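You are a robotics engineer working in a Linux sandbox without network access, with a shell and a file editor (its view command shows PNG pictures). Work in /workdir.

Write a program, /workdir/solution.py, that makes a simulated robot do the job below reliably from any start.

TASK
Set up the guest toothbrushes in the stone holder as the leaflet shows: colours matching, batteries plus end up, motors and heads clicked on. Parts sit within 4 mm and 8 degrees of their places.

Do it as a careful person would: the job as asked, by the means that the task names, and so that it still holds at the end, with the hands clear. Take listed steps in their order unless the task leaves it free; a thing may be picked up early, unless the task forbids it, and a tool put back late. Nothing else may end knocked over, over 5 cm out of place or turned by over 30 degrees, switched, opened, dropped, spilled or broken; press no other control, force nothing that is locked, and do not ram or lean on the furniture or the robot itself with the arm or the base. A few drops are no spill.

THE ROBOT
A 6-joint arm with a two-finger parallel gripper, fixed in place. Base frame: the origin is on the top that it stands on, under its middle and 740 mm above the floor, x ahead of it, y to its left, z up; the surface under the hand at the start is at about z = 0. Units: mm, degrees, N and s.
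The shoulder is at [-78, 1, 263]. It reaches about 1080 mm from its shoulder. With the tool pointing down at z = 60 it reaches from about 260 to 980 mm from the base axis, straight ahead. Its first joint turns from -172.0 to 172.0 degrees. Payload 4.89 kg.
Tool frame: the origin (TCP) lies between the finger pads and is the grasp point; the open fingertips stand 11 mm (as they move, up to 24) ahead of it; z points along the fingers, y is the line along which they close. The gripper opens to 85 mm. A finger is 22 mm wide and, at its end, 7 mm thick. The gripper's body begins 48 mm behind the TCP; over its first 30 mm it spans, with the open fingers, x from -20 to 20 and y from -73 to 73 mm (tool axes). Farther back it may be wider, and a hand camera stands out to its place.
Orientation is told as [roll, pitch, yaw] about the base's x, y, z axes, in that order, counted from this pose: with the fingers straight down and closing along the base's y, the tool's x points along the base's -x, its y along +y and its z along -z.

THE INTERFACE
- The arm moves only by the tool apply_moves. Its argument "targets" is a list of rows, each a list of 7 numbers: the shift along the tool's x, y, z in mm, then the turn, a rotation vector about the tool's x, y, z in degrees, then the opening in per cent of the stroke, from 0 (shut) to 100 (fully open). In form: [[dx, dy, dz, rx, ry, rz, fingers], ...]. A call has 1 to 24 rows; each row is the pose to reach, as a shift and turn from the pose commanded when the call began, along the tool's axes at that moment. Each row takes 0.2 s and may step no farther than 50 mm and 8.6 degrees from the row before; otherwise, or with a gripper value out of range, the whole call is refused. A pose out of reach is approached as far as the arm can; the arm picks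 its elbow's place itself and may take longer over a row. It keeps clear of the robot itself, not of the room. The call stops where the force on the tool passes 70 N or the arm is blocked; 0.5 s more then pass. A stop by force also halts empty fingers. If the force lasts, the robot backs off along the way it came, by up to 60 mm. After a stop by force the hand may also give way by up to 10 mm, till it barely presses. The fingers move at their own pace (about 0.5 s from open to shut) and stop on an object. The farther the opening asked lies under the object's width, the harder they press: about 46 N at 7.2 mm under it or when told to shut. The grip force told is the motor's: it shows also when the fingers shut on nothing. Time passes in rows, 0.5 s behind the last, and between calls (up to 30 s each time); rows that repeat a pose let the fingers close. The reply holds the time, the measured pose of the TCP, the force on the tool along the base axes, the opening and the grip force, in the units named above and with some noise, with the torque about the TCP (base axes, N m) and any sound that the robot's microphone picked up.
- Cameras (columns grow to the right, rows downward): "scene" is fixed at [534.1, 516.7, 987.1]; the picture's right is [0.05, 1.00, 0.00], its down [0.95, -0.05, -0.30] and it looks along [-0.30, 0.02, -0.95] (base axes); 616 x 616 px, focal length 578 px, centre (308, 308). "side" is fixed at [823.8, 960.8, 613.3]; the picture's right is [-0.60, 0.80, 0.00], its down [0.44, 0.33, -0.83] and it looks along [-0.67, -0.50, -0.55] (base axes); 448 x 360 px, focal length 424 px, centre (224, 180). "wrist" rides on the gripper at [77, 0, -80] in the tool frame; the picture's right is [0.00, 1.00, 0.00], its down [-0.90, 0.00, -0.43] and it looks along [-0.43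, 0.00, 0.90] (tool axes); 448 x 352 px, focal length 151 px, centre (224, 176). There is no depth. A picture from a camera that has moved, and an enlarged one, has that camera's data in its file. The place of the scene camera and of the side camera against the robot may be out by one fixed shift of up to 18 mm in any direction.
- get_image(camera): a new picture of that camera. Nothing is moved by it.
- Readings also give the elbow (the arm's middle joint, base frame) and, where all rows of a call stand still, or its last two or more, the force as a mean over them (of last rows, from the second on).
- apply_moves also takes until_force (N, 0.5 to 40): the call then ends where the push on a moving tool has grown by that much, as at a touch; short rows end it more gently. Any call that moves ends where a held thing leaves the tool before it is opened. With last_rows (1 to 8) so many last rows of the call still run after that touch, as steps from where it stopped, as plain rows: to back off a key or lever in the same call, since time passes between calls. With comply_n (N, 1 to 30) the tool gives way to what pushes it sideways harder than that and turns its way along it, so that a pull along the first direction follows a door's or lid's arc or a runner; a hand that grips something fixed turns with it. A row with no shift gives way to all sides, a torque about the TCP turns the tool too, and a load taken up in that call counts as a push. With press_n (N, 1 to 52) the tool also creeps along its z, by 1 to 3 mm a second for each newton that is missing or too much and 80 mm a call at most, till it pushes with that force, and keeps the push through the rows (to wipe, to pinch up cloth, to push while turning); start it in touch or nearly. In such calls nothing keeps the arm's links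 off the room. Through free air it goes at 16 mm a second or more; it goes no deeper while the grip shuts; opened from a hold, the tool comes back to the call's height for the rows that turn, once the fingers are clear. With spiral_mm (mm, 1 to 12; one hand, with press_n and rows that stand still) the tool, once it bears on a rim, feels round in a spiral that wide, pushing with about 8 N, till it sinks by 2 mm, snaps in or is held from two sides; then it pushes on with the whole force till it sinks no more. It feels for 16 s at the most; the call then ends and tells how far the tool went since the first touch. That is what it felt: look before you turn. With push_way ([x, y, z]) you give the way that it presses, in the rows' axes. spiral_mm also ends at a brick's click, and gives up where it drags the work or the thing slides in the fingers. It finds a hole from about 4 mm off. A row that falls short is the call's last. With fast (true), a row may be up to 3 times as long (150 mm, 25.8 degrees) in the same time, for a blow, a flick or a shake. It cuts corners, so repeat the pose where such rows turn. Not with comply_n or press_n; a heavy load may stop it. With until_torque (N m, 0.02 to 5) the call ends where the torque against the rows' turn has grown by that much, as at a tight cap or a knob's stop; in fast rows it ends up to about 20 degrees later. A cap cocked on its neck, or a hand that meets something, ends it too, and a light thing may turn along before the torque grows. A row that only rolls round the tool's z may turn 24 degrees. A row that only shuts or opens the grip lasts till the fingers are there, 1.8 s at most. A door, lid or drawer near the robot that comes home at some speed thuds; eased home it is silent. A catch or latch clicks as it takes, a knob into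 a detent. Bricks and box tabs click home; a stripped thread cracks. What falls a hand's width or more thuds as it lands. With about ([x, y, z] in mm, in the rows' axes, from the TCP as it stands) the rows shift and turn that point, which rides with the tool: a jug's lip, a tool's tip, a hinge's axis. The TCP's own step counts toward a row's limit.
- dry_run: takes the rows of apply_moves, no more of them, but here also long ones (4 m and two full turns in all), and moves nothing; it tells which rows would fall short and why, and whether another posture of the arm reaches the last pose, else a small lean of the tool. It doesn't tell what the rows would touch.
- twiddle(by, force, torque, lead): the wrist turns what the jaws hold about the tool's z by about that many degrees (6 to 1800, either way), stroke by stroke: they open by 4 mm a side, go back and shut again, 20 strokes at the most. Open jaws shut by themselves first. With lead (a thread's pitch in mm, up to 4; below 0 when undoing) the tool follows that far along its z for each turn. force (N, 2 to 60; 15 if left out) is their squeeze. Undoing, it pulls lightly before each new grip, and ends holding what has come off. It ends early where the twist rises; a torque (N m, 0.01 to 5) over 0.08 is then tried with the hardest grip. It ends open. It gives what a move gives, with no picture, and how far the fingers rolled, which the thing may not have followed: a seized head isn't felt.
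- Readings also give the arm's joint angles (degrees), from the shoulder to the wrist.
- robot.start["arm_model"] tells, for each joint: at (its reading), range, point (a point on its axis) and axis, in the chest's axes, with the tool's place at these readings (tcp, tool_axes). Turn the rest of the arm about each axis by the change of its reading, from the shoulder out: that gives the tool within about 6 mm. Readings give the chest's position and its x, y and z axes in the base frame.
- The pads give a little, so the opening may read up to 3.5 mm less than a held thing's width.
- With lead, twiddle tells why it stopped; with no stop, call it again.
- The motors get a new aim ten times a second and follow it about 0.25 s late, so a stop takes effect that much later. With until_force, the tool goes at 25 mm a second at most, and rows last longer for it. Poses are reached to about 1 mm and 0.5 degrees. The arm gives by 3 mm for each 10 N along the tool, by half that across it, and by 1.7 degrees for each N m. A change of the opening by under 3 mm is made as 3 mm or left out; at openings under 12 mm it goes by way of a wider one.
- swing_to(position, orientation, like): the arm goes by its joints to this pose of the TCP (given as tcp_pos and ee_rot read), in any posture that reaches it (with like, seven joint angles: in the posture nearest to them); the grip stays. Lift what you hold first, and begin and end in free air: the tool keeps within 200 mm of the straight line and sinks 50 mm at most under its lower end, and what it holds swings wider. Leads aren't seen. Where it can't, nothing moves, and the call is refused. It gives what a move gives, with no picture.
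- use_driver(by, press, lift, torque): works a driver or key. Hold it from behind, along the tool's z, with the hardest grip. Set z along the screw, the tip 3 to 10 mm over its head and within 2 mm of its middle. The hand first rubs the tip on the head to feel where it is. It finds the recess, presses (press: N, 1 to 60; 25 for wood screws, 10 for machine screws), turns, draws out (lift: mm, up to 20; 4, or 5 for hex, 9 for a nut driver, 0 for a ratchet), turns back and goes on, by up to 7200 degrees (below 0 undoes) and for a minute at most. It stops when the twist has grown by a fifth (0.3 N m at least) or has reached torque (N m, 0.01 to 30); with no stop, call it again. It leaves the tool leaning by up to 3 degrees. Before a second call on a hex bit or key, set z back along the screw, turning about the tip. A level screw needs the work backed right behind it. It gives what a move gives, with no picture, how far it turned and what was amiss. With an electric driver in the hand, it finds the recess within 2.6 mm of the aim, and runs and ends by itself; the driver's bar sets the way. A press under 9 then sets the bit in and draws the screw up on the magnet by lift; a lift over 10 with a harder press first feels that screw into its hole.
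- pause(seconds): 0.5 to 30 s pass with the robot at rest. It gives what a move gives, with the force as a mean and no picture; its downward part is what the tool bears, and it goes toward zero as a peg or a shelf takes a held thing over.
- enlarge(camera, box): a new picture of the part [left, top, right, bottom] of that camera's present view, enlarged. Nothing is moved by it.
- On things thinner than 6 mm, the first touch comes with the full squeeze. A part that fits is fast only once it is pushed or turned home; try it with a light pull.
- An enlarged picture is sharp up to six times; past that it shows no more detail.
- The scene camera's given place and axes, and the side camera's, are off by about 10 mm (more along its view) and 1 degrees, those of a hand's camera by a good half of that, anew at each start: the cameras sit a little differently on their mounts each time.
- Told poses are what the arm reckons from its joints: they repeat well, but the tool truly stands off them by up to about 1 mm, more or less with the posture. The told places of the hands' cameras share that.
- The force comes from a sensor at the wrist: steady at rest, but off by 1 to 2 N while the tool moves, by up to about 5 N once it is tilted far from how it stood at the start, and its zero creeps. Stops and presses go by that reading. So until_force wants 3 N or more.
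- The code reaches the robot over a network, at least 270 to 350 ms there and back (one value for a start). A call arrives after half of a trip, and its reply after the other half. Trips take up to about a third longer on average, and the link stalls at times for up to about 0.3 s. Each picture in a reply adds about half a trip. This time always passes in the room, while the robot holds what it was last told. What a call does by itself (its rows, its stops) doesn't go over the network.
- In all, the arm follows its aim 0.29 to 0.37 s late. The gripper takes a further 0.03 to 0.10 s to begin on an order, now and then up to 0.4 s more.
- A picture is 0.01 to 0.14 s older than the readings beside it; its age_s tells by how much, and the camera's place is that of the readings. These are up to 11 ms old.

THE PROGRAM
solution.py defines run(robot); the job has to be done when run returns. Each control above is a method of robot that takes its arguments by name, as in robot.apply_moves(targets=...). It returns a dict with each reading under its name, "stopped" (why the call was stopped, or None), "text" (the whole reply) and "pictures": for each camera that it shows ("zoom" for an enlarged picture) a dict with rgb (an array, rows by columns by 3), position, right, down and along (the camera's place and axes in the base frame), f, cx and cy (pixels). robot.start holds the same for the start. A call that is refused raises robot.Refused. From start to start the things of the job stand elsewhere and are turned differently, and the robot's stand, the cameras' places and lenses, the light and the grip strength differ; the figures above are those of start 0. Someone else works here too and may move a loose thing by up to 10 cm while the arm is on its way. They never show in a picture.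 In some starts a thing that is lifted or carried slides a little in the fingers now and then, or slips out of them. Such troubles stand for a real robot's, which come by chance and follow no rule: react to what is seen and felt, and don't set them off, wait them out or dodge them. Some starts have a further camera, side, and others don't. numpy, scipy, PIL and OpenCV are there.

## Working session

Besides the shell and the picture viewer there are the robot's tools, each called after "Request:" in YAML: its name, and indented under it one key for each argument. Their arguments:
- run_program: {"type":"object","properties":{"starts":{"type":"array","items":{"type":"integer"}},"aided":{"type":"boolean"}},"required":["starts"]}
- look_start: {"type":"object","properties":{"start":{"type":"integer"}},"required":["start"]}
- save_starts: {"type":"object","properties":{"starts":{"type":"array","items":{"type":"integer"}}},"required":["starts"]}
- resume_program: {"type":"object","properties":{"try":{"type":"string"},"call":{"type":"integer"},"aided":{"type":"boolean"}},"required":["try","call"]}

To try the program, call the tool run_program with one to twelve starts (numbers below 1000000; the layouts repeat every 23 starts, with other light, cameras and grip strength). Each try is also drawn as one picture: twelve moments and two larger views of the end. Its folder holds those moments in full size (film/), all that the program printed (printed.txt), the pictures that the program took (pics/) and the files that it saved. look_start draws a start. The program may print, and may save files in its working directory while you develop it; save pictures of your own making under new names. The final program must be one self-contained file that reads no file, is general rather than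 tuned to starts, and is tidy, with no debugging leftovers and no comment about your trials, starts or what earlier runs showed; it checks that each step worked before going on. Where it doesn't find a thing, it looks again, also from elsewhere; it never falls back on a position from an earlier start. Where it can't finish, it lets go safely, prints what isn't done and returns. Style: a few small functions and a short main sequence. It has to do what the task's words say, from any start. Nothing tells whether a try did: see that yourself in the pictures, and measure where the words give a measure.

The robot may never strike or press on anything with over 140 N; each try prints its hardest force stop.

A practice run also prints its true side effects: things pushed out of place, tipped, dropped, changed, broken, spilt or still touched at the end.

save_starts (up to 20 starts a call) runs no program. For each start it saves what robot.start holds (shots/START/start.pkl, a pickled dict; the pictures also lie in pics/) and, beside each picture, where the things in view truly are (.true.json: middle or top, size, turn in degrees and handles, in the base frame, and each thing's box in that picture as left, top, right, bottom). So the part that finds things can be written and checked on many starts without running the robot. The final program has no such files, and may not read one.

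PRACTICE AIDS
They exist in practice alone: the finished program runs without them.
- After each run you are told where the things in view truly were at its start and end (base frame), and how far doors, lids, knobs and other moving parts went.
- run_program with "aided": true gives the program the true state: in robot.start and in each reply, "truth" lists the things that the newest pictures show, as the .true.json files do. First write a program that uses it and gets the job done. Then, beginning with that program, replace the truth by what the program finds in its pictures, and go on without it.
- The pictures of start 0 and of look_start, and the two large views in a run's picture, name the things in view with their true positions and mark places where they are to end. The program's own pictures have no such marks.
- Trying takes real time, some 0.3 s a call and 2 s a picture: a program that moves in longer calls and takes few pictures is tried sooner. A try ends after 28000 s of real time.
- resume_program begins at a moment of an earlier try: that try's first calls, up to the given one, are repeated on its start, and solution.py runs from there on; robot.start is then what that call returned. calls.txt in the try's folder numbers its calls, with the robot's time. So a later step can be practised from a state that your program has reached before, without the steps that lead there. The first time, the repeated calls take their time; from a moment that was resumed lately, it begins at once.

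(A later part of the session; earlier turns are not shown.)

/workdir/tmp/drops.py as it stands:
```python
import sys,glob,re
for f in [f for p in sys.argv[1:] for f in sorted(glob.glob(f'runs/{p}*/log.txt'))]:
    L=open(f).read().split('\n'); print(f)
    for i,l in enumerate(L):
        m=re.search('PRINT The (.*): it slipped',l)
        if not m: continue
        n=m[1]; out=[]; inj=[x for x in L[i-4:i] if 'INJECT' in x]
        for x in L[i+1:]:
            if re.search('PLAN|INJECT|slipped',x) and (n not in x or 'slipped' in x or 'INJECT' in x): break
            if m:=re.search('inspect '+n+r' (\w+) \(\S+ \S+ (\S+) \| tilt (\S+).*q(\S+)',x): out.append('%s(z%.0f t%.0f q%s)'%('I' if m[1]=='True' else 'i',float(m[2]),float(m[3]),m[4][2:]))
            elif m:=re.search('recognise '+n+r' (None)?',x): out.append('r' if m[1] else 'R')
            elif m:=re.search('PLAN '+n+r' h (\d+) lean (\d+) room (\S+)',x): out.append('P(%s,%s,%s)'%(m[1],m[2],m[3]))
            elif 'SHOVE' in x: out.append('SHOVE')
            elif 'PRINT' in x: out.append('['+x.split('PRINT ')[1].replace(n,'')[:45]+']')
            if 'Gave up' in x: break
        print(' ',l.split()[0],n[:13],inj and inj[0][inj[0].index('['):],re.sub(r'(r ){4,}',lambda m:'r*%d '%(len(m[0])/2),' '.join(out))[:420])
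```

Request:
run_program:
  starts: [1,7,8,9,10,11,14,15,17,19]
  aided: true

```text
start 1: the program ran to its end; ended at 1786 s after 1067 calls; force stops 0; side effects: none; picture: runs/023_start1/film.png
truly, at the start (base frame, mm): stone holder middle [391.0, 374.0, 19.0], turned -179.0 degrees; brush handle middle [144.0, 616.0, 34.0], turned 15.0 degrees; battery middle [368.0, 744.0, 25.0], turned -101.0 degrees; brush handle middle [303.0, 536.0, 34.0], turned -96.0 degrees; battery middle [101.0, 618.0, 25.0], turned -40.0 degrees; travel toothpaste middle [133.0, 757.0, 49.0], turned -68.0 degrees; rinsing cup middle [229.0, 475.0, 38.0], turned -22.0 degrees; brush motor middle [457.0, 252.0, 14.0], turned -126.0 degrees; brush head middle [252.0, 785.0, 58.0], turned 118.0 degrees; brush motor middle [206.0, 372.0, 14.0], turned -132.0 degrees; brush head middle [231.0, 825.0, 58.0], turned 118.0 degrees; leaflet middle [-57.0, 580.0, 133.0], turned 92.0 degrees
truly, at the end (base frame, mm): stone holder middle [391.0, 375.0, 19.0], turned -180.0 degrees; brush handle middle [481.0, 376.0, 42.0], turned -39.0 degrees; battery middle [481.0, 376.0, 63.0], turned 178.0 degrees; brush handle middle [423.0, 375.0, 42.0], turned -135.0 degrees; battery middle [423.0, 375.0, 63.0], turned -139.0 degrees; travel toothpaste middle [369.0, 375.0, 71.0], turned 178.0 degrees; rinsing cup middle [310.0, 375.0, 60.0], turned 4.0 degrees; brush motor middle [481.0, 376.0, 111.0], turned -179.0 degrees; brush head middle [481.0, 378.0, 178.0], turned 180.0 degrees; brush motor middle [423.0, 375.0, 111.0], turned 179.0 degrees; brush head middle [423.0, 378.0, 178.0], turned -179.0 degrees
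The teal handle: it slipped out of the fingers.
The set is complete.

start 7: the program ran to its end; ended at 3426 s after 2014 calls; force stops 0; side effects: none; picture: runs/023_start7/film.png
truly, at the start (base frame, mm): stone holder middle [275.0, 644.0, 19.0], turned 178.0 degrees; brush handle middle [113.0, 322.0, 34.0], turned 6.0 degrees; battery middle [347.0, 752.0, 25.0], turned -1.0 degrees; brush handle middle [48.0, 436.0, 34.0], turned -46.0 degrees; battery middle [109.0, 478.0, 25.0], turned 7.0 degrees; travel toothpaste middle [84.0, 643.0, 49.0], turned 98.0 degrees; rinsing cup middle [33.0, 753.0, 38.0], turned -75.0 degrees; brush motor middle [388.0, 317.0, 14.0], turned 136.0 degrees; brush head middle [147.0, 836.0, 58.0], turned 81.0 degrees; brush motor middle [230.0, 378.0, 14.0], turned 156.0 degrees; brush head middle [154.0, 882.0, 58.0], turned 81.0 degrees
truly, at the end (base frame, mm): stone holder middle [275.0, 645.0, 19.0], turned 178.0 degrees; brush handle middle [365.0, 642.0, 42.0], turned 63.0 degrees; battery middle [307.0, 644.0, 63.0], turned 17.0 degrees; brush handle middle [307.0, 644.0, 42.0], turned -15.0 degrees; battery middle [365.0, 642.0, 63.0], turned 6.0 degrees; travel toothpaste middle [174.0, 662.0, 46.0], turned 55.0 degrees; rinsing cup middle [200.0, 500.0, 38.0], turned 142.0 degrees; brush motor middle [365.0, 642.0, 111.0], turned 177.0 degrees; brush head middle [365.0, 645.0, 178.0], turned 178.0 degrees; brush motor middle [307.0, 644.0, 111.0], turned 178.0 degrees; brush head middle [307.0, 646.0, 178.0], turned 178.0 degrees; peg block middle [142.0, 814.0, 16.0], turned 81.0 degrees
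The orange handle: it slipped out of the fingers.
Gave up the toothpaste could not be put in its place
Gave up the cup could not be put in its place
The set is complete.

start 8: the program ran to its end; ended at 2149 s after 1432 calls; force stops 0; side effects: none; picture: runs/023_start8/film.png
truly, at the start (base frame, mm): stone holder middle [318.0, 418.0, 19.0], turned 102.0 degrees; brush handle middle [33.0, 568.0, 34.0], turned 28.0 degrees; battery middle [377.0, 857.0, 25.0], turned 148.0 degrees; brush handle middle [81.0, 318.0, 34.0], turned -67.0 degrees; battery middle [135.0, 904.0, 25.0], turned -94.0 degrees; travel toothpaste middle [122.0, 519.0, 49.0], turned 96.0 degrees; rinsing cup middle [360.0, 658.0, 38.0], turned -5.0 degrees; brush motor middle [166.0, 284.0, 14.0], turned 148.0 degrees; brush head middle [189.0, 799.0, 58.0], turned 102.0 degrees; brush motor middle [192.0, 456.0, 14.0], turned -124.0 degrees; brush head middle [180.0, 844.0, 58.0], turned 102.0 degrees
truly, at the end (base frame, mm): stone holder middle [318.0, 418.0, 19.0], turned 102.0 degrees; brush handle middle [337.0, 330.0, 42.0], turned -65.0 degrees; battery middle [337.0, 329.0, 63.0], turned 104.0 degrees; brush handle middle [326.0, 387.0, 42.0], turned -59.0 degrees; battery middle [326.0, 387.0, 63.0], turned -161.0 degrees; travel toothpaste middle [314.0, 440.0, 71.0], turned 102.0 degrees; rinsing cup middle [302.0, 497.0, 60.0], turned -26.0 degrees; brush motor middle [337.0, 330.0, 111.0], turned 106.0 degrees; brush head middle [339.0, 330.0, 178.0], turned 106.0 degrees; brush motor middle [326.0, 387.0, 111.0], turned 102.0 degrees; brush head middle [328.0, 387.0, 178.0], turned 102.0 degrees; peg block middle [192.0, 776.0,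 16.0], turned 102.0 degrees; leaflet middle [-137.0, 549.0, 133.0], turned 91.0 degrees
The teal handle: it slipped out of the fingers.
The set is complete.

start 9: the program ran to its end; ended at 1555 s after 974 calls; force stops 0; side effects: none; picture: runs/023_start9/film.png
truly, at the start (base frame, mm): stone holder middle [136.0, 454.0, 19.0], turned -104.0 degrees; brush handle middle [325.0, 374.0, 34.0], turned 98.0 degrees; battery middle [90.0, 782.0, 25.0], turned -8.0 degrees; brush handle middle [330.0, 503.0, 34.0], turned 88.0 degrees; battery middle [351.0, 663.0, 25.0], turned -74.0 degrees; travel toothpaste middle [166.0, 901.0, 49.0], turned -122.0 degrees; rinsing cup middle [79.0, 713.0, 38.0], turned 160.0 degrees; brush motor middle [218.0, 286.0, 14.0], turned 2.0 degrees; brush head middle [183.0, 789.0, 58.0], turned 87.0 degrees; brush motor middle [363.0, 288.0, 14.0], turned -157.0 degrees; brush head middle [185.0, 835.0, 58.0], turned 87.0 degrees; leaflet middle [-100.0, 486.0, 133.0], turned 84.0 degrees
truly, at the end (base frame, mm): stone holder middle [136.0, 454.0, 19.0], turned -104.0 degrees; brush handle middle [157.0, 542.0, 42.0], turned 98.0 degrees; battery middle [157.0, 542.0, 63.0], turned -58.0 degrees; brush handle middle [144.0, 486.0, 42.0], turned -8.0 degrees; battery middle [144.0, 485.0, 63.0], turned -91.0 degrees; travel toothpaste middle [130.0, 433.0, 71.0], turned -105.0 degrees; rinsing cup middle [116.0, 376.0, 60.0], turned 151.0 degrees; brush motor middle [157.0, 542.0, 111.0], turned -104.0 degrees; brush head middle [155.0, 542.0, 178.0], turned -105.0 degrees; brush motor middle [144.0, 486.0, 111.0], turned -104.0 degrees; brush head middle [141.0, 486.0, 178.0], turned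 -104.0 degrees; leaflet middle [-100.0, 486.0, 133.0], turned 84.0 degrees; peg block middle [179.0, 766.0, 16.0], turned 87.0 degrees
The orange handle: it slipped out of the fingers.
The set is complete.

start 10: the program ran to its end; ended at 1310 s after 840 calls; force stops 0; side effects: none; picture: runs/023_start10/film.png
truly, at the start (base frame, mm): stone holder middle [180.0, 554.0, 19.0], turned -10.0 degrees; brush handle middle [373.0, 470.0, 34.0], turned -125.0 degrees; battery middle [407.0, 589.0, 25.0], turned -156.0 degrees; brush handle middle [160.0, 359.0, 34.0], turned -156.0 degrees; battery middle [326.0, 889.0, 25.0], turned -154.0 degrees; travel toothpaste middle [164.0, 437.0, 49.0], turned 22.0 degrees; rinsing cup middle [25.0, 710.0, 38.0], turned 45.0 degrees; brush motor middle [311.0, 313.0, 14.0], turned -9.0 degrees; brush head middle [237.0, 833.0, 58.0], turned 76.0 degrees; brush motor middle [260.0, 421.0, 14.0], turned 30.0 degrees; brush head middle [248.0, 877.0, 58.0], turned 76.0 degrees
truly, at the end (base frame, mm): stone holder middle [180.0, 554.0, 19.0], turned -10.0 degrees; brush handle middle [92.0, 570.0, 42.0], turned -113.0 degrees; battery middle [149.0, 560.0, 63.0], turned -157.0 degrees; brush handle middle [148.0, 560.0, 42.0], turned -155.0 degrees; battery middle [92.0, 570.0, 63.0], turned 154.0 degrees; travel toothpaste middle [202.0, 551.0, 71.0], turned -11.0 degrees; rinsing cup middle [260.0, 540.0, 60.0], turned 87.0 degrees; brush motor middle [92.0, 570.0, 111.0], turned -9.0 degrees; brush head middle [92.0, 567.0, 178.0], turned -10.0 degrees; brush motor middle [148.0, 560.0, 111.0], turned -8.0 degrees; brush head middle [148.0, 557.0, 178.0], turned -10.0 degrees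; peg block middle [230.0, 811.0, 16.0], turned 76.0 degrees; leaflet middle [-91.0, 427.0, 133.0], turned 94.0 degrees
The teal motor: it slipped out of the fingers.
The set is complete.

start 11: the program ran to its end; ended at 1602 s after 993 calls; force stops 0; side effects: none; picture: runs/023_start11/film.png
truly, at the start (base frame, mm): stone holder middle [180.0, 370.0, 19.0], turned 180.0 degrees; brush handle middle [261.0, 471.0, 34.0], turned -67.0 degrees; battery middle [4.0, 600.0, 25.0], turned -121.0 degrees; brush handle middle [396.0, 391.0, 34.0], turned 34.0 degrees; battery middle [314.0, 855.0, 25.0], turned 95.0 degrees; travel toothpaste middle [367.0, 779.0, 49.0], turned -141.0 degrees; rinsing cup middle [291.0, 643.0, 38.0], turned 39.0 degrees; brush motor middle [21.0, 524.0, 14.0], turned 30.0 degrees; brush head middle [110.0, 719.0, 58.0], turned 59.0 degrees; brush motor middle [59.0, 472.0, 14.0], turned 55.0 degrees; brush head middle [134.0, 759.0, 58.0], turned 59.0 degrees; peg block middle [97.0, 701.0, 16.0], turned 59.0 degrees
truly, at the end (base frame, mm): stone holder middle [180.0, 370.0, 19.0], turned 180.0 degrees; brush handle middle [271.0, 370.0, 42.0], turned -73.0 degrees; battery middle [214.0, 370.0, 63.0], turned 174.0 degrees; brush handle middle [213.0, 370.0, 42.0], turned -103.0 degrees; battery middle [271.0, 370.0, 63.0], turned 82.0 degrees; travel toothpaste middle [158.0, 370.0, 71.0], turned -2.0 degrees; rinsing cup middle [100.0, 370.0, 60.0], turned 77.0 degrees; brush motor middle [271.0, 370.0, 111.0], turned -180.0 degrees; brush head middle [271.0, 372.0, 178.0], turned 179.0 degrees; brush motor middle [213.0, 370.0, 111.0], turned 179.0 degrees; brush head middle [213.0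, 373.0, 178.0], turned 179.0 degrees; peg block middle [96.0, 700.0, 16.0], turned 59.0 degrees
The orange handle: it slipped out of the fingers.
The set is complete.

start 14: the program ran to its end; ended at 1546 s after 1003 calls; force stops 0; side effects: none; picture: runs/023_start14/film.png
truly, at the start (base frame, mm): stone holder middle [144.0, 506.0, 19.0], turned -5.0 degrees; brush handle middle [178.0, 242.0, 34.0], turned -130.0 degrees; battery middle [-2.0, 618.0, 25.0], turned -70.0 degrees; brush handle middle [108.0, 277.0, 34.0], turned -79.0 degrees; battery middle [308.0, 537.0, 25.0], turned 36.0 degrees; travel toothpaste middle [16.0, 707.0, 49.0], turned 110.0 degrees; rinsing cup middle [301.0, 853.0, 38.0], turned -88.0 degrees; brush motor middle [217.0, 74.0, 14.0], turned -87.0 degrees; brush head middle [113.0, 698.0, 58.0], turned 72.0 degrees; brush motor middle [64.0, 375.0, 14.0], turned -129.0 degrees; brush head middle [128.0, 741.0, 58.0], turned 72.0 degrees; leaflet middle [-142.0, 476.0, 133.0], turned 92.0 degrees
truly, at the end (base frame, mm): stone holder middle [144.0, 506.0, 19.0], turned -5.0 degrees; brush handle middle [55.0, 514.0, 42.0], turned -120.0 degrees; battery middle [112.0, 509.0, 63.0], turned -71.0 degrees; brush handle middle [113.0, 509.0, 42.0], turned -25.0 degrees; battery middle [55.0, 514.0, 63.0], turned 46.0 degrees; travel toothpaste middle [167.0, 504.0, 71.0], turned -5.0 degrees; rinsing cup middle [225.0, 498.0, 60.0], turned -65.0 degrees; brush motor middle [55.0, 514.0, 111.0], turned -4.0 degrees; brush head middle [55.0, 512.0, 178.0], turned -6.0 degrees; brush motor middle [113.0, 509.0, 111.0], turned -7.0 degrees; brush head middle [113.0, 506.0, 178.0], turned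 -6.0 degrees; peg block middle [104.0, 677.0, 16.0], turned 72.0 degrees; leaflet middle [-142.0, 476.0, 133.0], turned 92.0 degrees
The teal handle: it slipped out of the fingers.
The set is complete.

start 15: the program ran to its end; ended at 2009 s after 1315 calls; force stops 0; side effects: none; picture: runs/023_start15/film.png
truly, at the start (base frame, mm): stone holder middle [331.0, 637.0, 19.0], turned 151.0 degrees; brush handle middle [205.0, 501.0, 34.0], turned -73.0 degrees; battery middle [145.0, 869.0, 25.0], turned -101.0 degrees; brush handle middle [312.0, 376.0, 34.0], turned -176.0 degrees; battery middle [320.0, 768.0, 25.0], turned 99.0 degrees; travel toothpaste middle [93.0, 548.0, 49.0], turned 68.0 degrees; rinsing cup middle [3.0, 676.0, 38.0], turned 154.0 degrees; brush motor middle [199.0, 351.0, 14.0], turned -51.0 degrees; brush head middle [139.0, 760.0, 58.0], turned 104.0 degrees; brush motor middle [326.0, 214.0, 14.0], turned 89.0 degrees; brush head middle [128.0, 805.0, 58.0], turned 104.0 degrees
truly, at the end (base frame, mm): stone holder middle [331.0, 637.0, 19.0], turned 151.0 degrees; brush handle middle [411.0, 594.0, 42.0], turned -73.0 degrees; battery middle [411.0, 594.0, 63.0], turned 140.0 degrees; brush handle middle [359.0, 623.0, 42.0], turned -173.0 degrees; battery middle [359.0, 622.0, 63.0], turned 75.0 degrees; travel toothpaste middle [312.0, 648.0, 71.0], turned -26.0 degrees; rinsing cup middle [259.0, 676.0, 60.0], turned 118.0 degrees; brush motor middle [411.0, 594.0, 111.0], turned 151.0 degrees; brush head middle [412.0, 596.0, 178.0], turned 150.0 degrees; brush motor middle [359.0, 623.0, 111.0], turned 150.0 degrees; brush head middle [361.0, 624.0, 178.0], turned 150.0 degrees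; peg block middle [143.0, 738.0, 16.0], turned 104.0 degrees
The battery for the orange handle: it slipped out of the fingers.
The set is complete.

start 17: the program ran to its end; ended at 1592 s after 980 calls; force stops 0; side effects: none; picture: runs/023_start17/film.png
truly, at the start (base frame, mm): stone holder middle [121.0, 541.0, 19.0], turned -142.0 degrees; brush handle middle [-98.0, 334.0, 34.0], turned -129.0 degrees; battery middle [259.0, 540.0, 25.0], turned 87.0 degrees; brush handle middle [192.0, 422.0, 34.0], turned -61.0 degrees; battery middle [193.0, 684.0, 25.0], turned 140.0 degrees; travel toothpaste middle [461.0, 624.0, 49.0], turned 63.0 degrees; rinsing cup middle [173.0, 754.0, 38.0], turned -110.0 degrees; brush motor middle [-73.0, 541.0, 14.0], turned -83.0 degrees; brush head middle [338.0, 735.0, 58.0], turned 23.0 degrees; brush motor middle [-102.0, 451.0, 14.0], turned 71.0 degrees; brush head middle [380.0, 753.0, 58.0], turned 23.0 degrees
truly, at the end (base frame, mm): stone holder middle [121.0, 541.0, 19.0], turned -142.0 degrees; brush handle middle [192.0, 597.0, 42.0], turned 168.0 degrees; battery middle [146.0, 561.0, 63.0], turned 121.0 degrees; brush handle middle [146.0, 562.0, 42.0], turned -53.0 degrees; battery middle [192.0, 597.0, 63.0], turned 121.0 degrees; travel toothpaste middle [103.0, 528.0, 71.0], turned 38.0 degrees; rinsing cup middle [58.0, 492.0, 60.0], turned -59.0 degrees; brush motor middle [192.0, 597.0, 111.0], turned -144.0 degrees; brush head middle [191.0, 599.0, 178.0], turned -142.0 degrees; brush motor middle [146.0, 562.0, 111.0], turned -142.0 degrees; brush head middle [145.0, 564.0, 178.0], turned -143.0 degrees; peg block middle [316.0, 729.0, 16.0], turned 23.0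 degrees; leaflet middle [-103.0, 763.0, 133.0], turned 43.0 degrees
The battery for the orange handle: it slipped out of the fingers.
The set is complete.

start 19: the program ran to its end; ended at 1839 s after 1151 calls; force stops 0; side effects: none; picture: runs/023_start19/film.png
truly, at the start (base frame, mm): stone holder middle [179.0, 460.0, 19.0], turned 82.0 degrees; brush handle middle [65.0, 573.0, 34.0], turned -4.0 degrees; battery middle [310.0, 819.0, 25.0], turned 70.0 degrees; brush handle middle [299.0, 527.0, 34.0], turned -3.0 degrees; battery middle [197.0, 621.0, 25.0], turned -48.0 degrees; travel toothpaste middle [5.0, 526.0, 49.0], turned -67.0 degrees; rinsing cup middle [86.0, 887.0, 38.0], turned -124.0 degrees; brush motor middle [77.0, 383.0, 14.0], turned -99.0 degrees; brush head middle [76.0, 735.0, 58.0], turned 93.0 degrees; brush motor middle [11.0, 383.0, 14.0], turned -80.0 degrees; brush head middle [74.0, 781.0, 58.0], turned 93.0 degrees
truly, at the end (base frame, mm): stone holder middle [179.0, 460.0, 19.0], turned 82.0 degrees; brush handle middle [167.0, 371.0, 42.0], turned -31.0 degrees; battery middle [167.0, 371.0, 63.0], turned -11.0 degrees; brush handle middle [175.0, 428.0, 42.0], turned 62.0 degrees; battery middle [175.0, 428.0, 63.0], turned -110.0 degrees; travel toothpaste middle [182.0, 481.0, 71.0], turned -98.0 degrees; rinsing cup middle [190.0, 540.0, 60.0], turned -135.0 degrees; brush motor middle [167.0, 371.0, 111.0], turned 83.0 degrees; brush head middle [169.0, 371.0, 178.0], turned 83.0 degrees; brush motor middle [175.0, 428.0, 111.0], turned 82.0 degrees; brush head middle [177.0, 428.0, 178.0], turned 83.0 degrees; leaflet middle [-162.0, 341.0, 133.0], turned 97.0 degrees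; peg block middle [75.0, 712.0, 16.0], turned 93.0 degrees
The teal handle: it slipped out of the fingers.
The set is complete.
```

```bash
cd /workdir && ls && python3 tmp/drops.py 023 2>&1 | tail -80
```

```text
dev
pics
runs
shots
solution.py
src
start0
tmp
  181|82 orange handle [-32.3  -0.4  63.1] I(z8 t0 q77)
  254|99 battery for t [-32.7   0.9 100.4] I(z38 t2 q68)
  287|106 teal motor [   4.2 -140.6   92.7] R I(z16 t91 q82) P(20,50,20.0) I(z0 t0 q75) P(45,0,20.0) I(z67 t1 q73)
  454|140 orange motor [  38.  -132.9   57.3] R I(z0 t0 q69) P(45,0,20.0) I(z66 t0 q71)
  538|158 teal head [ 131.9 -327.9   44.8] r R I(z8 t70 q90) P(17,50,9.2) I(z0 t0 q85) P(63,0,20.0) I(z140 t0 q88)
  706|192 toothpaste [ 218.9 -358.1   45.2] R I(z16 t99 q89) P(20,50,20.0) I(z0 t0 q92) P(73,20,20.0) I(z22 t0 q84)
  817|216 cup [ 88.6 -14.   71.3] i(z22 t0 q26) i(z22 t0 q19) R i(z78 t114 q27) r R i(z118 t135 q30) r r R i(z74 t95 q37) [The : the  is not clearly seen.] I(z40 t54 q85) P(62,20,5.1) [The : the fingers met something.] I(z42 t60 q85) P(62,20,2.8) [The : the fingers met something.] I(z45 t64 q85) P(62,30,1.5)
  943|252 cup [] i(z22 t0 q23) I(z52 t77 q78) P(62,30,1.8) I(z23 t0 q80) [The set is complete.]
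runs/023_start10/log.txt
  264|82 teal motor [ 120.5 -224.4   91.4] R I(z15 t91 q86) P(20,40,20.0) I(z0 t0 q81) P(45,0,20.0) I(z66 t0 q72)
  383|107 orange motor [  71.8 -146.2   62. ] R I(z15 t91 q83) P(20,40,20.0) I(z0 t0 q85) P(45,0,20.0) I(z66 t0 q73)
  499|133 teal head [-60.5 192.8  45.2] R I(z0 t0 q89) P(63,0,20.0) I(z140 t0 q84)
  579|150 orange head [ -1.9 109.  120.1] R I(z0 t0 q94) P(63,0,20.0) I(z140 t0 q90)
  653|167 toothpaste [ 20.6 -16.6  74.4] I(z38 t0 q91) P(73,20,20.0) I(z22 t0 q90)
  729|182 cup [67.9 96.8 64.6] R I(z0 t0 q81) P(62,0,20.0) [The : it is no longer where it was.] i(z0 t0 q18) i(z0 t0 q23) R I(z0 t0 q82) P(62,0,20.0) I(z22 t0 q94) [The set is complete.]
runs/023_start11/log.txt
  121|45 orange handle [-156.1  -85.3   44.5] R I(z14 t90 q81) P(47,60,20.0) I(z8 t1 q83)
  194|62 battery for t [-146.  -198.1   86.4] R I(z7 t89 q73) P(45,75,20.0) I(z38 t0 q80)
  259|78 battery for t [] R I(z0 t0 q84) P(45,0,20.0)
  293|85 battery for t [-21.4 -25.3  89.4] i(z38 t0 q58) i(z38 t0 q75) R I(z38 t0 q69) P(45,0,8.7) I(z38 t2 q71)
  370|104 teal motor [] R I(z14 t91 q87) P(20,50,20.0)
  403|111 teal motor [   4.6 -208.7   97.9] R I(z15 t91 q84) P(20,90,13.9) I(z15 t92 q83) P(20,50,20.0) I(z0 t0 q81) P(45,0,20.0) I(z66 t0 q77)
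  588|153 orange motor [  98.9 -144.6   48. ] R I(z0 t0 q77) P(45,0,20.0) I(z66 t1 q73)
  732|181 orange head [  52.4 -298.7   45.6] R I(z0 t0 q86) P(63,0,20.0) I(z140 t1 q82)
  808|197 toothpaste [ -90.8 -413.7   44.9] R I(z13 t88 q82) P(73,60,16.8) I(z22 t1 q77)
  899|219 cup [ 77.5 -36.3  80.2] R I(z38 t1 q89) P(62,0,20.0) I(z22 t0 q93) [The set is complete.]
runs/023_start14/log.txt
  86|45 teal handle [  1.5 -81.   49.7] R I(z0 t0 q88) P(47,0,20.0) I(z8 t0 q90)
  296|95 teal motor [ 110.9 -326.9   61.6] R I(z14 t91 q85) P(20,120,18.6) I(z15 t91 q85) P(20,40,20.0) I(z0 t0 q82) P(45,0,20.0) I(z66 t1 q70)
  454|127 orange motor [-26.1 -65.3  73.7] R I(z14 t91 q87) P(20,50,10.5) I(z0 t0 q85) P(45,0,20.0) I(z66 t1 q71)
  625|164 orange head [-29.  150.9  45.2] R I(z8 t92 q91) SHOVE R I(z8 t92 q94) SHOVE R I(z8 t91 q90) SHOVE R I(z8 t92 q87) P(17,50,15.9) I(z0 t0 q87) P(63,0,20.0) I(z140 t0 q87)
  799|203 toothpaste [ -1.  166.   55.9] R I(z16 t99 q94) P(20,90,20.0) I(z16 t99 q95) P(20,50,20.0) I(z0 t0 q91) P(73,10,20.0) I(z22 t0 q85)
runs/023_start15/log.txt
  267|81 battery for t [-16.8 -24.1  86.1] i(z38 t0 q73) i(z38 t0 q39) R I(z38 t0 q66) P(45,0,9.5) I(z38 t2 q75)
  347|100 teal motor [ 25.2 310.7  80.8] R I(z15 t91 q81) P(20,50,20.0) I(z0 t0 q81) P(45,0,19.9) I(z66 t1 q75)
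  500|131 orange motor [] R I(z14 t91 q77) P(20,90,20.0) I(z14 t91 q78) P(20,50,20.0) I(z0 t0 q85) P(45,0,20.0) I(z66 t0 q74)
  666|167 teal head [  8.1 -52.  103.8] R I(z0 t0 q82) P(63,10,15.2) I(z140 t0 q89)
  750|183 orange head [207.6 -37.5  45.7] R I(z9 t94 q84) P(17,90,18.2) I(z9 t94 q86) P(17,90,20.0) I(z9 t94 q86) P(17,90,20.0) I(z8 t94 q84) P(17,90,20.0) I(z8 t94 q87) P(17,90,20.0) I(z9 t94 q87) P(17,90,20.0) I(z8 t94 q86) P(17,90,20.0) I(z8 t96 q73) [The : there is no room to grip or push it.] I(z8 t92 q69) P(17,60,5.2)
  1021|242 orange head [] R I(z8 t92 q88) P(17,50,16.7) I(z140 t1 q88)
  1104|259 toothpaste [31.1  6.9 73. ] i(z22 t0 q44) i(z22 t0 q34) R I(z38 t0 q84) P(73,20,20.0) I(z22 t0 q90)
  1187|278 cup [89.9  3.7 72.4] I(z34 t31 q80) P(62,20,15.5) I(z22 t0 q93)
runs/023_start17/log.txt
  221|73 battery for t [-33.1  -0.2 115.9] I(z38 t2 q77)
  258|80 teal motor [   7.2 -173.3   62.1] R I(z14 t91 q84) P(20,50,11.1) I(z0 t0 q85) P(45,0,20.0) I(z66 t0 q72) P(45,0,20.0) I(z66 t0 q76) P(45,0,19.8) I(z66 t1 q71)
  596|154 teal head [-122.6   -4.3  136.7] i(z140 t0 q14) i(z140 t0 q27) R I(z8 t92 q91) P(17,50,18.9) I(z0 t0 q91) P(63,0,20.0) I(z140 t1 q80)
  705|180 orange head [-43.2 -13.4 182.5] i(z140 t0 q23) i(z140 t0 q30) R I(z8 t92 q89) P(17,50,13.6) I(z0 t0 q84) P(63,0,20.0) I(z140 t0 q85)
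  831|206 toothpaste [21.3  4.1 63.4] I(z22 t0 q85) P(73,20,20.0) I(z22 t0 q82)
  896|218 cup [ -40.8 -149.4   50. ] R I(z0 t0 q87) P(62,0,20.0) I(z22 t0 q95) [The set is complete.]
runs/023_start19/log.txt
  74|29 teal handle [-14.8 112.   45.3] R I(z0 t0 q91) P(47,0,20.0) I(z8 t0 q91)
  146|46 orange handle [ 66.9 -92.5  57.2] R I(z14 t89 q90) P(47,40,20.0) I(z8 t1 q81)
  221|63 battery for t [310.4 -93.9  45.1] R I(z0 t0 q78) P(45,0,20.0) I(z38 t1 q77)
  292|80 battery for t [149.2   2.   56.3] R I(z7 t90 q68) P(45,50,3.0) [The : the orange handle is no longer where it] i(z-13 t0 q24) i(z-13 t0 q23) R I(z7 t90 q67) P(45,50,20.0) [The : it does not go into its seat.] I(z0 t0 q77) P(45,0,20.0) I(z37 t1 q75)
  539|143 teal motor [161.5 -58.1  51.5] R I(z15 t92 q89) P(20,40,3.4) I(z0 t0 q84) P(45,0,20.0) I(z66 t0 q77)
  691|176 orange motor [-104.7  105.4   60.4] R I(z16 t92 q78) P(20,50,8.1) I(z0 t0 q71) P(45,0,18.6) I(z66 t0 q68)
  874|214 orange head [ 22.9  16.3 159. ] R I(z64 t140 q89) P(17,120,6.0) I(z7 t85 q84) P(63,40,20.0) I(z0 t0 q89) P(63,0,20.0) I(z140 t0 q92)
  1067|255 cup [408.2 151.3  45.4] R I(z0 t0 q82) P(62,0,20.0) I(z22 t0 q95) [The set is complete.]
runs/023_start7/log.txt
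  124|46 orange handle [143.4 208.5  44.4] R I(z0 t0 q86) P(47,0,20.0) I(z8 t0 q83)
  560|139 toothpaste [45.6 -0.1 74.3] i(z22 t0 q34) i(z22 t0 q37) R I(z46 t89 q94) SHOVE R I(z34 t76 q96) [The : there is no room to grip or push it.] I(z34 t76 q93) [The : there is no room to grip or push it.] I(z34 t76 q94) [The : there is no room to grip or push it.] I(z34 t76 q94) [The : there is no room to grip or push it.] I(z34 t76 q94) [The : there is no room to grip or push it.] I(z35 t76 q90) [The : there is no room to grip or push it.] I(z34 t
  780|207 cup [81.2 -0.3 87. ] i(z22 t0 q26) i(z22 t0 q23) R I(z75 t180 q86) P(62,135,20.0) I(z24 t88 q81) P(62,50,20.0) [The : it does not go into its seat.] I(z0 t0 q86) P(62,0,20.0) [The : it does not go into its seat.] I(z0 t0 q79) P(62,0,19.6) [The : it does not go into its seat.] I(z0 t0 q86) P(62,0,19.5) [The : it is no longer where it was.] i(z0 t0 q06) i(z0 t0 q06) R I(z0 t0 q88) P(62,0,20.0) [The : it does not go into its seat.] I(z0 t0 
runs/023_start8/log.txt
  111|64 teal handle [188.3 249.5  44.8] R I(z0 t0 q95) P(47,0,20.0) I(z8 t0 q90)
  195|84 orange handle [-27.8  11.9  67.7] I(z51 t89 q89) P(47,50,4.0) I(z8 t0 q86)
  266|99 battery for t [ 388.7 -173.3   45.1] R I(z6 t89 q67) P(45,40,20.0) I(z38 t1 q78)
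  384|128 battery for t [-28.2   6.1  95.4] i(z38 t0 q76) i(z38 t0 q41) R I(z7 t90 q75) P(45,75,11.3) i(z70 t0 q61) i(z70 t0 q64) R I(z6 t89 q63) P(6,90,17.9) I(z6 t89 q66) P(45,40,18.2) I(z38 t1 q79)
  551|168 teal motor [-53.4 187.1  60.9] R I(z14 t91 q86) P(20,50,20.0) I(z0 t0 q86) P(45,0,20.0) I(z66 t0 q72)
  675|195 orange motor [] R I(z14 t91 q88) P(85,90,20.0)
  707|202 orange motor [61.8 62.5 61. ] R I(z14 t90 q89) P(85,90,20.0) I(z14 t91 q85) P(20,50,20.0) I(z0 t0 q82) P(45,0,18.7)
  817|225 orange motor [] R I(z0 t0 q84) P(45,0,20.0) [The : the arm fell short (stopped in row 5: t]
  995|262 teal head [335.4  56.1  45.5] R I(z20 t0 q90) P(63,0,20.0) I(z140 t0 q92)
  1074|278 orange head [129.6 -12.1 134.4] R I(z0 t0 q90) P(63,0,13.7) I(z140 t1 q90)
  1152|294 toothpaste [40.1 18.7 69.4] i(z22 t0 q33) i(z22 t0 q37) R I(z15 t99 q95) SHOVE R I(z16 t99 q95) SHOVE R I(z16 t99 q92) P(20,60,1.4) I(z0 t0 q78) P(73,20,20.0) I(z22 t0 q85)
  1310|328 cup [179.6 -67.9  57. ] R I(z0 t0 q85) P(62,0,20.0) I(z22 t0 q93)
runs/023_start9/log.txt
  151|67 orange handle [-90.9 142.6  53.7] R I(z14 t90 q91) P(47,50,20.0) I(z8 t0 q80)
  315|103 teal motor [163.1  92.6  59.9] R I(z14 t91 q86) P(20,50,20.0) I(z0 t0 q78) P(45,0,20.0) I(z67 t1 q71)
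  532|151 orange motor [-29.1  23.6 103.9] i(z66 t0 q28) i(z66 t0 q27) R I(z14 t90 q77) P(20,40,20.0) I(z0 t0 q73) P(45,0,20.0) I(z67 t0 q72)
  719|190 orange head [-71.9  21.  184.5] R I(z38 t0 q80) P(17,60,3.0) I(z0 t0 q82) P(63,0,20.0) I(z139 t0 q79)
  870|221 cup [  73.7 -126.5   64.6] r r R I(z17 t48 q87) P(62,30,8.6) I(z22 t0 q96) [The set is complete.]
```

```bash
cd /workdir && cat src/f_job.py
```

```text
# ------------------------------------------------------------------------------------ planning

LEANS = (0, 10, 20, 30, 40, 50, 60, 75, 90, 105, 120, 135, 150)
SPARE = 11  # how much wider than a part the jaws open round it


def holds(part, grip):
    """Tool poses for a grip, in the part's frame; where it lies or is to lie, the tips stay off the ground."""
    leans = [lean for lean in {*LEANS, *np.negative(LEANS)} if abs(lean) >= grip.least_lean]
    turns, leans = np.array(list(product(grip.turns, leans))).T
    T = DOWN @ pose(turn=np.outer(leans, (0, 1, 0))) @ pose((0, 0, 11 - tips(grip.width)))
    if part.pose[2, 2] < -.3:
        T[:, 0, 3] += np.sign(leans) * np.maximum(11 * abs(T[:, 0, :3]).sum(1) + 2 - part.radius, 0)
    T = part.pose @ pose(grip.height * UP, np.outer(turns, UP)) @ T
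    T = T[T[:, 2, 2] < -.3]
    across, ground = T[:, :3, 1], put(part.pose, part.corners)[:, 2].min()
    ends = put(T, box((-11, 11), (0,), (tips(grip.width),)))[..., 2].min(1)
    lifts = np.maximum(ground + 2 + abs(across[:, 2]) * (grip.width / 2 + 10) - ends, 0)
    upward = UP - across * across[:, 2:]
    T = pose(upward / upward[:, 2:] * lifts[:, None]) @ T
    T = T[(lifts == 0) | (ends + lifts < put(part.pose, grip.height * UP)[2] - 3.5)]
    return inv(part.pose) @ T[clearance(T, hand_balls(grip.width + SPARE), [part]) > 0]


def hardship(T, width, things):
    """What it costs to work in these tool poses: leaning, tight room, or joints near their ends."""
    balls, cost = hand_balls(width), np.full(T.shape[:-2], np.inf)
    usable = (T[..., 2, 2] < -.2) & (slack(T) > 0)
    T = T[usable]
    low, room = lowest(T, balls), clearance(T, balls, things)
    ease = np.minimum(slack(T), slack(raised(T, np.maximum(OVERHEAD + 45 - low, 45))))
    cost[usable] = np.where((low > 0) & (room > .8) & (ease > 0),
                            (angle(T[:, :3, 2], -UP) / 20) ** 2 + 40 / (room + 1) + 10 / (ease + 2), np.inf)
    return cost


def destinations(table, part, seat):
    """Poses to take a part to, and their drawbacks: its seat, else a free spot for a new grip."""
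    spot, detour = table.free_spot(part), 14 + 7 * part.set_downs
    groups = [(pose(spot) @ spins(24), detour)]
    if seat and (part.button is None or part.pose[2, 2] > .9):  # a lying motor's button isn't known
        groups.append((table.seats(part), 0))
    if part.pose[2, 2] < .9:  # with its top away from the robot, it can be stood up next
        rolls = part.lying()[0] @ pose(-part.middle * UP) @ spins(24)
        outward = pose(spot, np.outer(bearing(spot - SHOULDER) + np.arange(-45, 46, 15), UP))
        groups.append((outward @ rolls[np.argmax(rolls[:, 2, :2] @ part.pose[2, :2])], 2 * detour))
    return (np.vstack([poses for poses, _ in groups]),
            np.concatenate([np.full(len(poses), cost) for poses, cost in groups]))


def placing_costs(table, part, width, goals, drawbacks, in_part):
    """The cost of each destination for one way to hold the part."""
    T = goals @ in_part
    swing = abs(joints(T) - joints(part.pose @ in_part)).max(-1)
    askew = (drawbacks == 0) * part.clicks * (angle(T[..., :3, 2], -UP) / 9) ** 2
    others = table.known(part, *([] if part.base is table.holder else [part.base]))
    return hardship(T, width + SPARE, others) + drawbacks + askew + swing / 150


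def plan(arm, table, part, random):
    """The best grip that the arm can do, the tool's pose on the part, and where to take it; or None."""
    options = []
    for grip in part.grips:
        in_part = holds(part, grip)
        picking = hardship(part.pose @ in_part, grip.width + SPARE, table.known(part))
        picking += (in_part[:, :3, 0] @ FRONT < 0) * (part.symmetry == 1)  # its front is out of sight
        picking += random.uniform(0, .3, len(picking)) + 3 * (not grip.seats)
        goals, drawbacks = destinations(table, part, grip.seats)
        for cost, T in zip(picking[picking < np.inf], in_part[picking < np.inf]):
            costs = cost + placing_costs(table, part, grip.width, goals, drawbacks, T)
            options.append((costs.min(), grip, T, goals[costs.argmin()]))
    for cost, grip, in_part, goal in sorted(options, key=lambda option: option[0])[:40]:
        if cost < np.inf and arm.can_reach(part.pose @ in_part, goal @ in_part):
            return grip, in_part, goal


def plan_shove(table, part):
    """Tool poses from and to which the shut fingertips push a part toward open room."""
    others, corners = table.known(part), put(part.pose, part.corners)
    neighbour = min(others, key=lambda thing: thing.gap(corners).min())
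    foot = pose((*part.centre[:2], corners[:, 2].min() + 5), UP * bearing(neighbour.pose[:, 0]))
    tools = np.vstack([pose((0, aside, 0), (lean, 0, 0)) @ spins(4) @ DOWN @ pose((0, 0, -tips(0)))
                       for aside, lean in product((0, -8, 8), (0, -15, 15))])
    options = []
    for frame in foot @ spins(24):
        way, back = frame[:3, 0], put(inv(frame), corners)[:, 0].min()
        ahead = corners + np.multiply.outer((0, 20, 40, 80, 160), way)[:, None]
        room = np.min([thing.gap(ahead).min(1) for thing in others], axis=0)
        if room[:3].min() > room[0] - 1:
            strokes = pose(np.outer(back + np.array([-22, 4, 30]), way)) @ frame @ tools[:, None]
            costs = (hardship(strokes, 0, others).mean(1) + hardship(strokes[:, 0], 0, [part])
                     - np.minimum(room, 40).sum())
            options.append((costs.min(), strokes[costs.argmin()]))
    cost, stroke = min(options, key=lambda option: option[0], default=(np.inf, None))
    if cost == np.inf:
        raise Trouble('there is no room to grip or push it')
    return stroke[0], stroke[-1]


# ------------------------------------------------------------------------------------ handling

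def take(arm, eye, part, grip, in_part):
    """Closes the fingers on a part, after a last look from just above it."""
    arm.jaws(grip.width + SPARE)
    top = put(part.pose, part.corners)[:, 2].max()
    hover = top + 15 - lowest(part.pose @ in_part, arm.balls())
    arm.travel(raised(part.pose @ in_part, max(hover, OVERHEAD - top + hover - 15)))
    if not eye.track(part):
        raise Trouble('it is no longer where it was')
    arm.move(raised(part.pose @ in_part, hover))
    if not eye.track(part):
        raise Trouble('it is no longer where it was')
    arm.settle(raised(part.pose @ in_part, hover - 6))
    if arm.move(part.pose @ in_part, step=5, until_force=8):
        raise Trouble('the fingers met something')
    arm.jaws(grip.width - grip.squeeze)
    if not max(arm.opening + 1, grip.width - 4.5) < arm.width < grip.width + 3:
        arm.jaws(grip.width + SPARE)
        raise Trouble('the fingers did not close on it')
    arm.held, arm.grip, arm.gripped, arm.in_hand = part, grip, arm.width, inv(arm.pose) @ part.pose
    arm.in_hand[1, 3] -= put(arm.in_hand, grip.height * UP)[1]


def let_go(arm):
    arm.held = None
    arm.jaws(arm.width + SPARE)


def press(arm, part, most):
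    """Presses down till the part clicks or the force is reached, then eases off."""
    start, height = arm.push, arm.pose[2, 3]
    while not arm.clicked and arm.push < most and arm.pose[2, 3] > height - part.entry - 4:
        if arm.lift(-2.5):
            break
    part.pressed |= arm.clicked or arm.push > 55
    arm.lift(max(.3 * (arm.push - start), 1.5))


def insert(arm, eye, table, part):
    """Brings the held part into its seat and lets go of it there."""
    for attempt in range(5):
        if not eye.track(part.base):
            eye.locate(table.holder)
            part.base.done = False
            raise Trouble(f'the {part.base.name} is no longer where it was')
        shift = eye.measure_held()
        seat = nearest(table.seats(part), part.pose)
        hover, goal = (raised(seat, z) @ inv(arm.in_hand) for z in (part.entry + 25, 0))
        if shift > 3:
            arm.move(hover)
            continue
        arm.settle(raised(goal, part.entry + 15))
        arm.clicked = False
        arm.move(raised(goal, -4), step=4, until_force=10 if part.clicks else 6)
        if attempt and part.pose[2, 3] - seat[2, 3] > part.entry - 3:
            arm.hold_still(3, press_n=10, spiral_mm=3, push_way=(-arm.pose[2, :3]).tolist())
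        if part.pose[2, 3] - seat[2, 3] < part.entry - 3:
            if part.clicks:
                press(arm, part, 40)
            return let_go(arm)
        arm.move(hover)
    raise Trouble('it does not go into its seat')


def set_down(arm, eye, part, goal):
    """Stands or lays the held part on the table."""
    for _ in range(3):
        shift = eye.measure_held()
        arm.move(raised(goal, 12) @ inv(arm.in_hand))
        if shift < 3:
            break
    arm.lift(-25, step=4, until_force=4)
    let_go(arm)
    part.set_downs += 1


def deliver(arm, eye, table, goal=None):
    """Takes the held part to the goal, or to the best place for the way that it is held."""
    part = arm.held
    if goal is None:
        goals, drawbacks = destinations(table, part, seat=False)
        goal = goals[placing_costs(table, part, arm.width, goals, drawbacks, inv(arm.in_hand)).argmin()]
    seated = abs(goal[2, 3] - part.seat[2]) < 1 and goal[2, 2] > .9
    arm.travel(raised(goal, part.entry + 25 if seated else CARRY_HEIGHT) @ inv(arm.in_hand))
    if eye.review(goal[:3, 3], part, table.holder):
        raise Trouble('things have been moved')
    if seated:
        insert(arm, eye, table, part)
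    else:
        set_down(arm, eye, part, goal)


def shove(arm, table, part):
    """Pushes a part out of a place where it cannot be gripped."""
    start, end = plan_shove(table, part)
    arm.jaws(0)
    arm.travel(raised(start, 50))
    if arm.move(start, step=5, until_force=8):
        raise Trouble('the fingers met something')
    arm.move(end, step=4, until_force=6)
    arm.move(start)
    part.lose()


def push_home(arm, table, part):
    """Presses on a part's top with the shut fingertips."""
    tops = pose(put(part.pose, part.size * UP)) @ spins(24) @ DOWN @ pose((0, 0, -tips(0)))
    cost = hardship(tops, 0, table.known(part)) + abs(joints(tops) - joints(arm.pose)).max(1) / 150
    if cost.min() == np.inf:
        raise Trouble('there is no room to press it')
    arm.jaws(0)
    arm.travel(raised(tops[cost.argmin()], 12))
    arm.clicked = False
    if not arm.lift(-16 - part.entry, step=4, until_force=6):
        raise Trouble('its top was not felt')
    press(arm, part, 58 if part.clicks else 30)
    arm.lift(15)


def twist(arm, table, part):
    """Turns the held part in its seat."""
    goal = nearest(table.seats(part), part.pose)
    goal[:3, 3] = part.pose[:3, 3]
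    arm.move(goal @ inv(arm.in_hand))
    let_go(arm)


def advance(arm, eye, table, part):
    """Looks at a part, and does the next thing that it needs."""
    eye.locate(part)
    off = inv(nearest(table.seats(part), part.pose)) @ part.pose
    aside = norm(put(off, UP * (part.entry + part.size[2]) / 2)[:2])
    entered = aside < 3.5 and off[2, 3] < part.entry and angle(off[:3, 2], UP) < 12
    part.pressed &= entered
    straight = not part.symmetry or abs(turn_of(off)[2]) < 5
    home = off[2, 3] < 2.5 and (part.pressed or not part.clicks)
    if entered and straight and home:
        part.done = True
    elif entered and straight:
        push_home(arm, table, part)
    elif not eye.review(part.centre, part):
        for other in table.parts:
            other.done &= other.base is not part
        choice = plan(arm, table, part, eye.random)
        if choice is None and part.pose[2, 2] > .9:
            raise Trouble('there is no room to grip it')
        if choice is None:
            return shove(arm, table, part)
        take(arm, eye, part, *choice[:2])
        if entered:
            twist(arm, table, part)
        else:
            deliver(arm, eye, table, choice[2])


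def recover(arm, eye, table):
    """Gets the hand empty and clear; a part that can't be taken to a free spot is lowered where it is."""
    for attempt in range(5):
        try:
            if arm.held and attempt < 3:
                deliver(arm, eye, table)
            elif arm.held:
                arm.lift(-lowest(arm.pose, arm.balls()) - 10, step=5, until_force=4)
                let_go(arm)
            return arm.lift(max(OVERHEAD - lowest(arm.pose, arm.balls()), 40))
        except (Trouble, Failure) as trouble:
            print(f'While setting it down: {trouble}.')


def start_up(arm, eye):
    """Raises the hand; a wrist that is turned inward is swung over above the work."""
    arm.lift(max(330 - arm.pose[2, 3], 0))
    if arm.flipped:
        over = arm.pose.copy()
        over[:3, 3] = *SHOULDER[:2] + 470 * unit((eye.middle - SHOULDER)[:2]), SURVEY_HEIGHT
        arm.move(over)
        arm.swing(over)


def assemble(arm, eye, table):
    """Works on the first part that is not yet seen to sit in its place, till there is none."""
    steps = dict.fromkeys(table.parts, 20)
    while part := next((part for part in table.parts if not part.done), None):
        steps[part] -= 1
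        if steps[part] < 0:
            raise Failure(f'the {part.name} could not be put in its place')
        try:
            advance(arm, eye, table, part)
        except Trouble as trouble:
            print(f'The {part.name}: {trouble}.')
            recover(arm, eye, table)


def check_over(arm, eye, table):
    """Goes once more through the parts that later steps may have turned."""
    for part in table.parts:
        part.done = not part.symmetry
    assemble(arm, eye, table)


def run(robot):
    table = Table()
    arm = Arm(robot, table)
    eye = Eye(robot, arm, table)
    try:
        start_up(arm, eye)
        eye.get_bearings()
        eye.find([table.block, *table.parts])
        assemble(arm, eye, table)
        check_over(arm, eye, table)
    except (Failure, Trouble, robot.Refused) as reason:
        print(f'Gave up: {reason}.')
    recover(arm, eye, table)
    undone = [part.name for part in table.parts if not part.done]
    print('Not done: ' + ', '.join(undone) if undone else 'The set is complete.')
```

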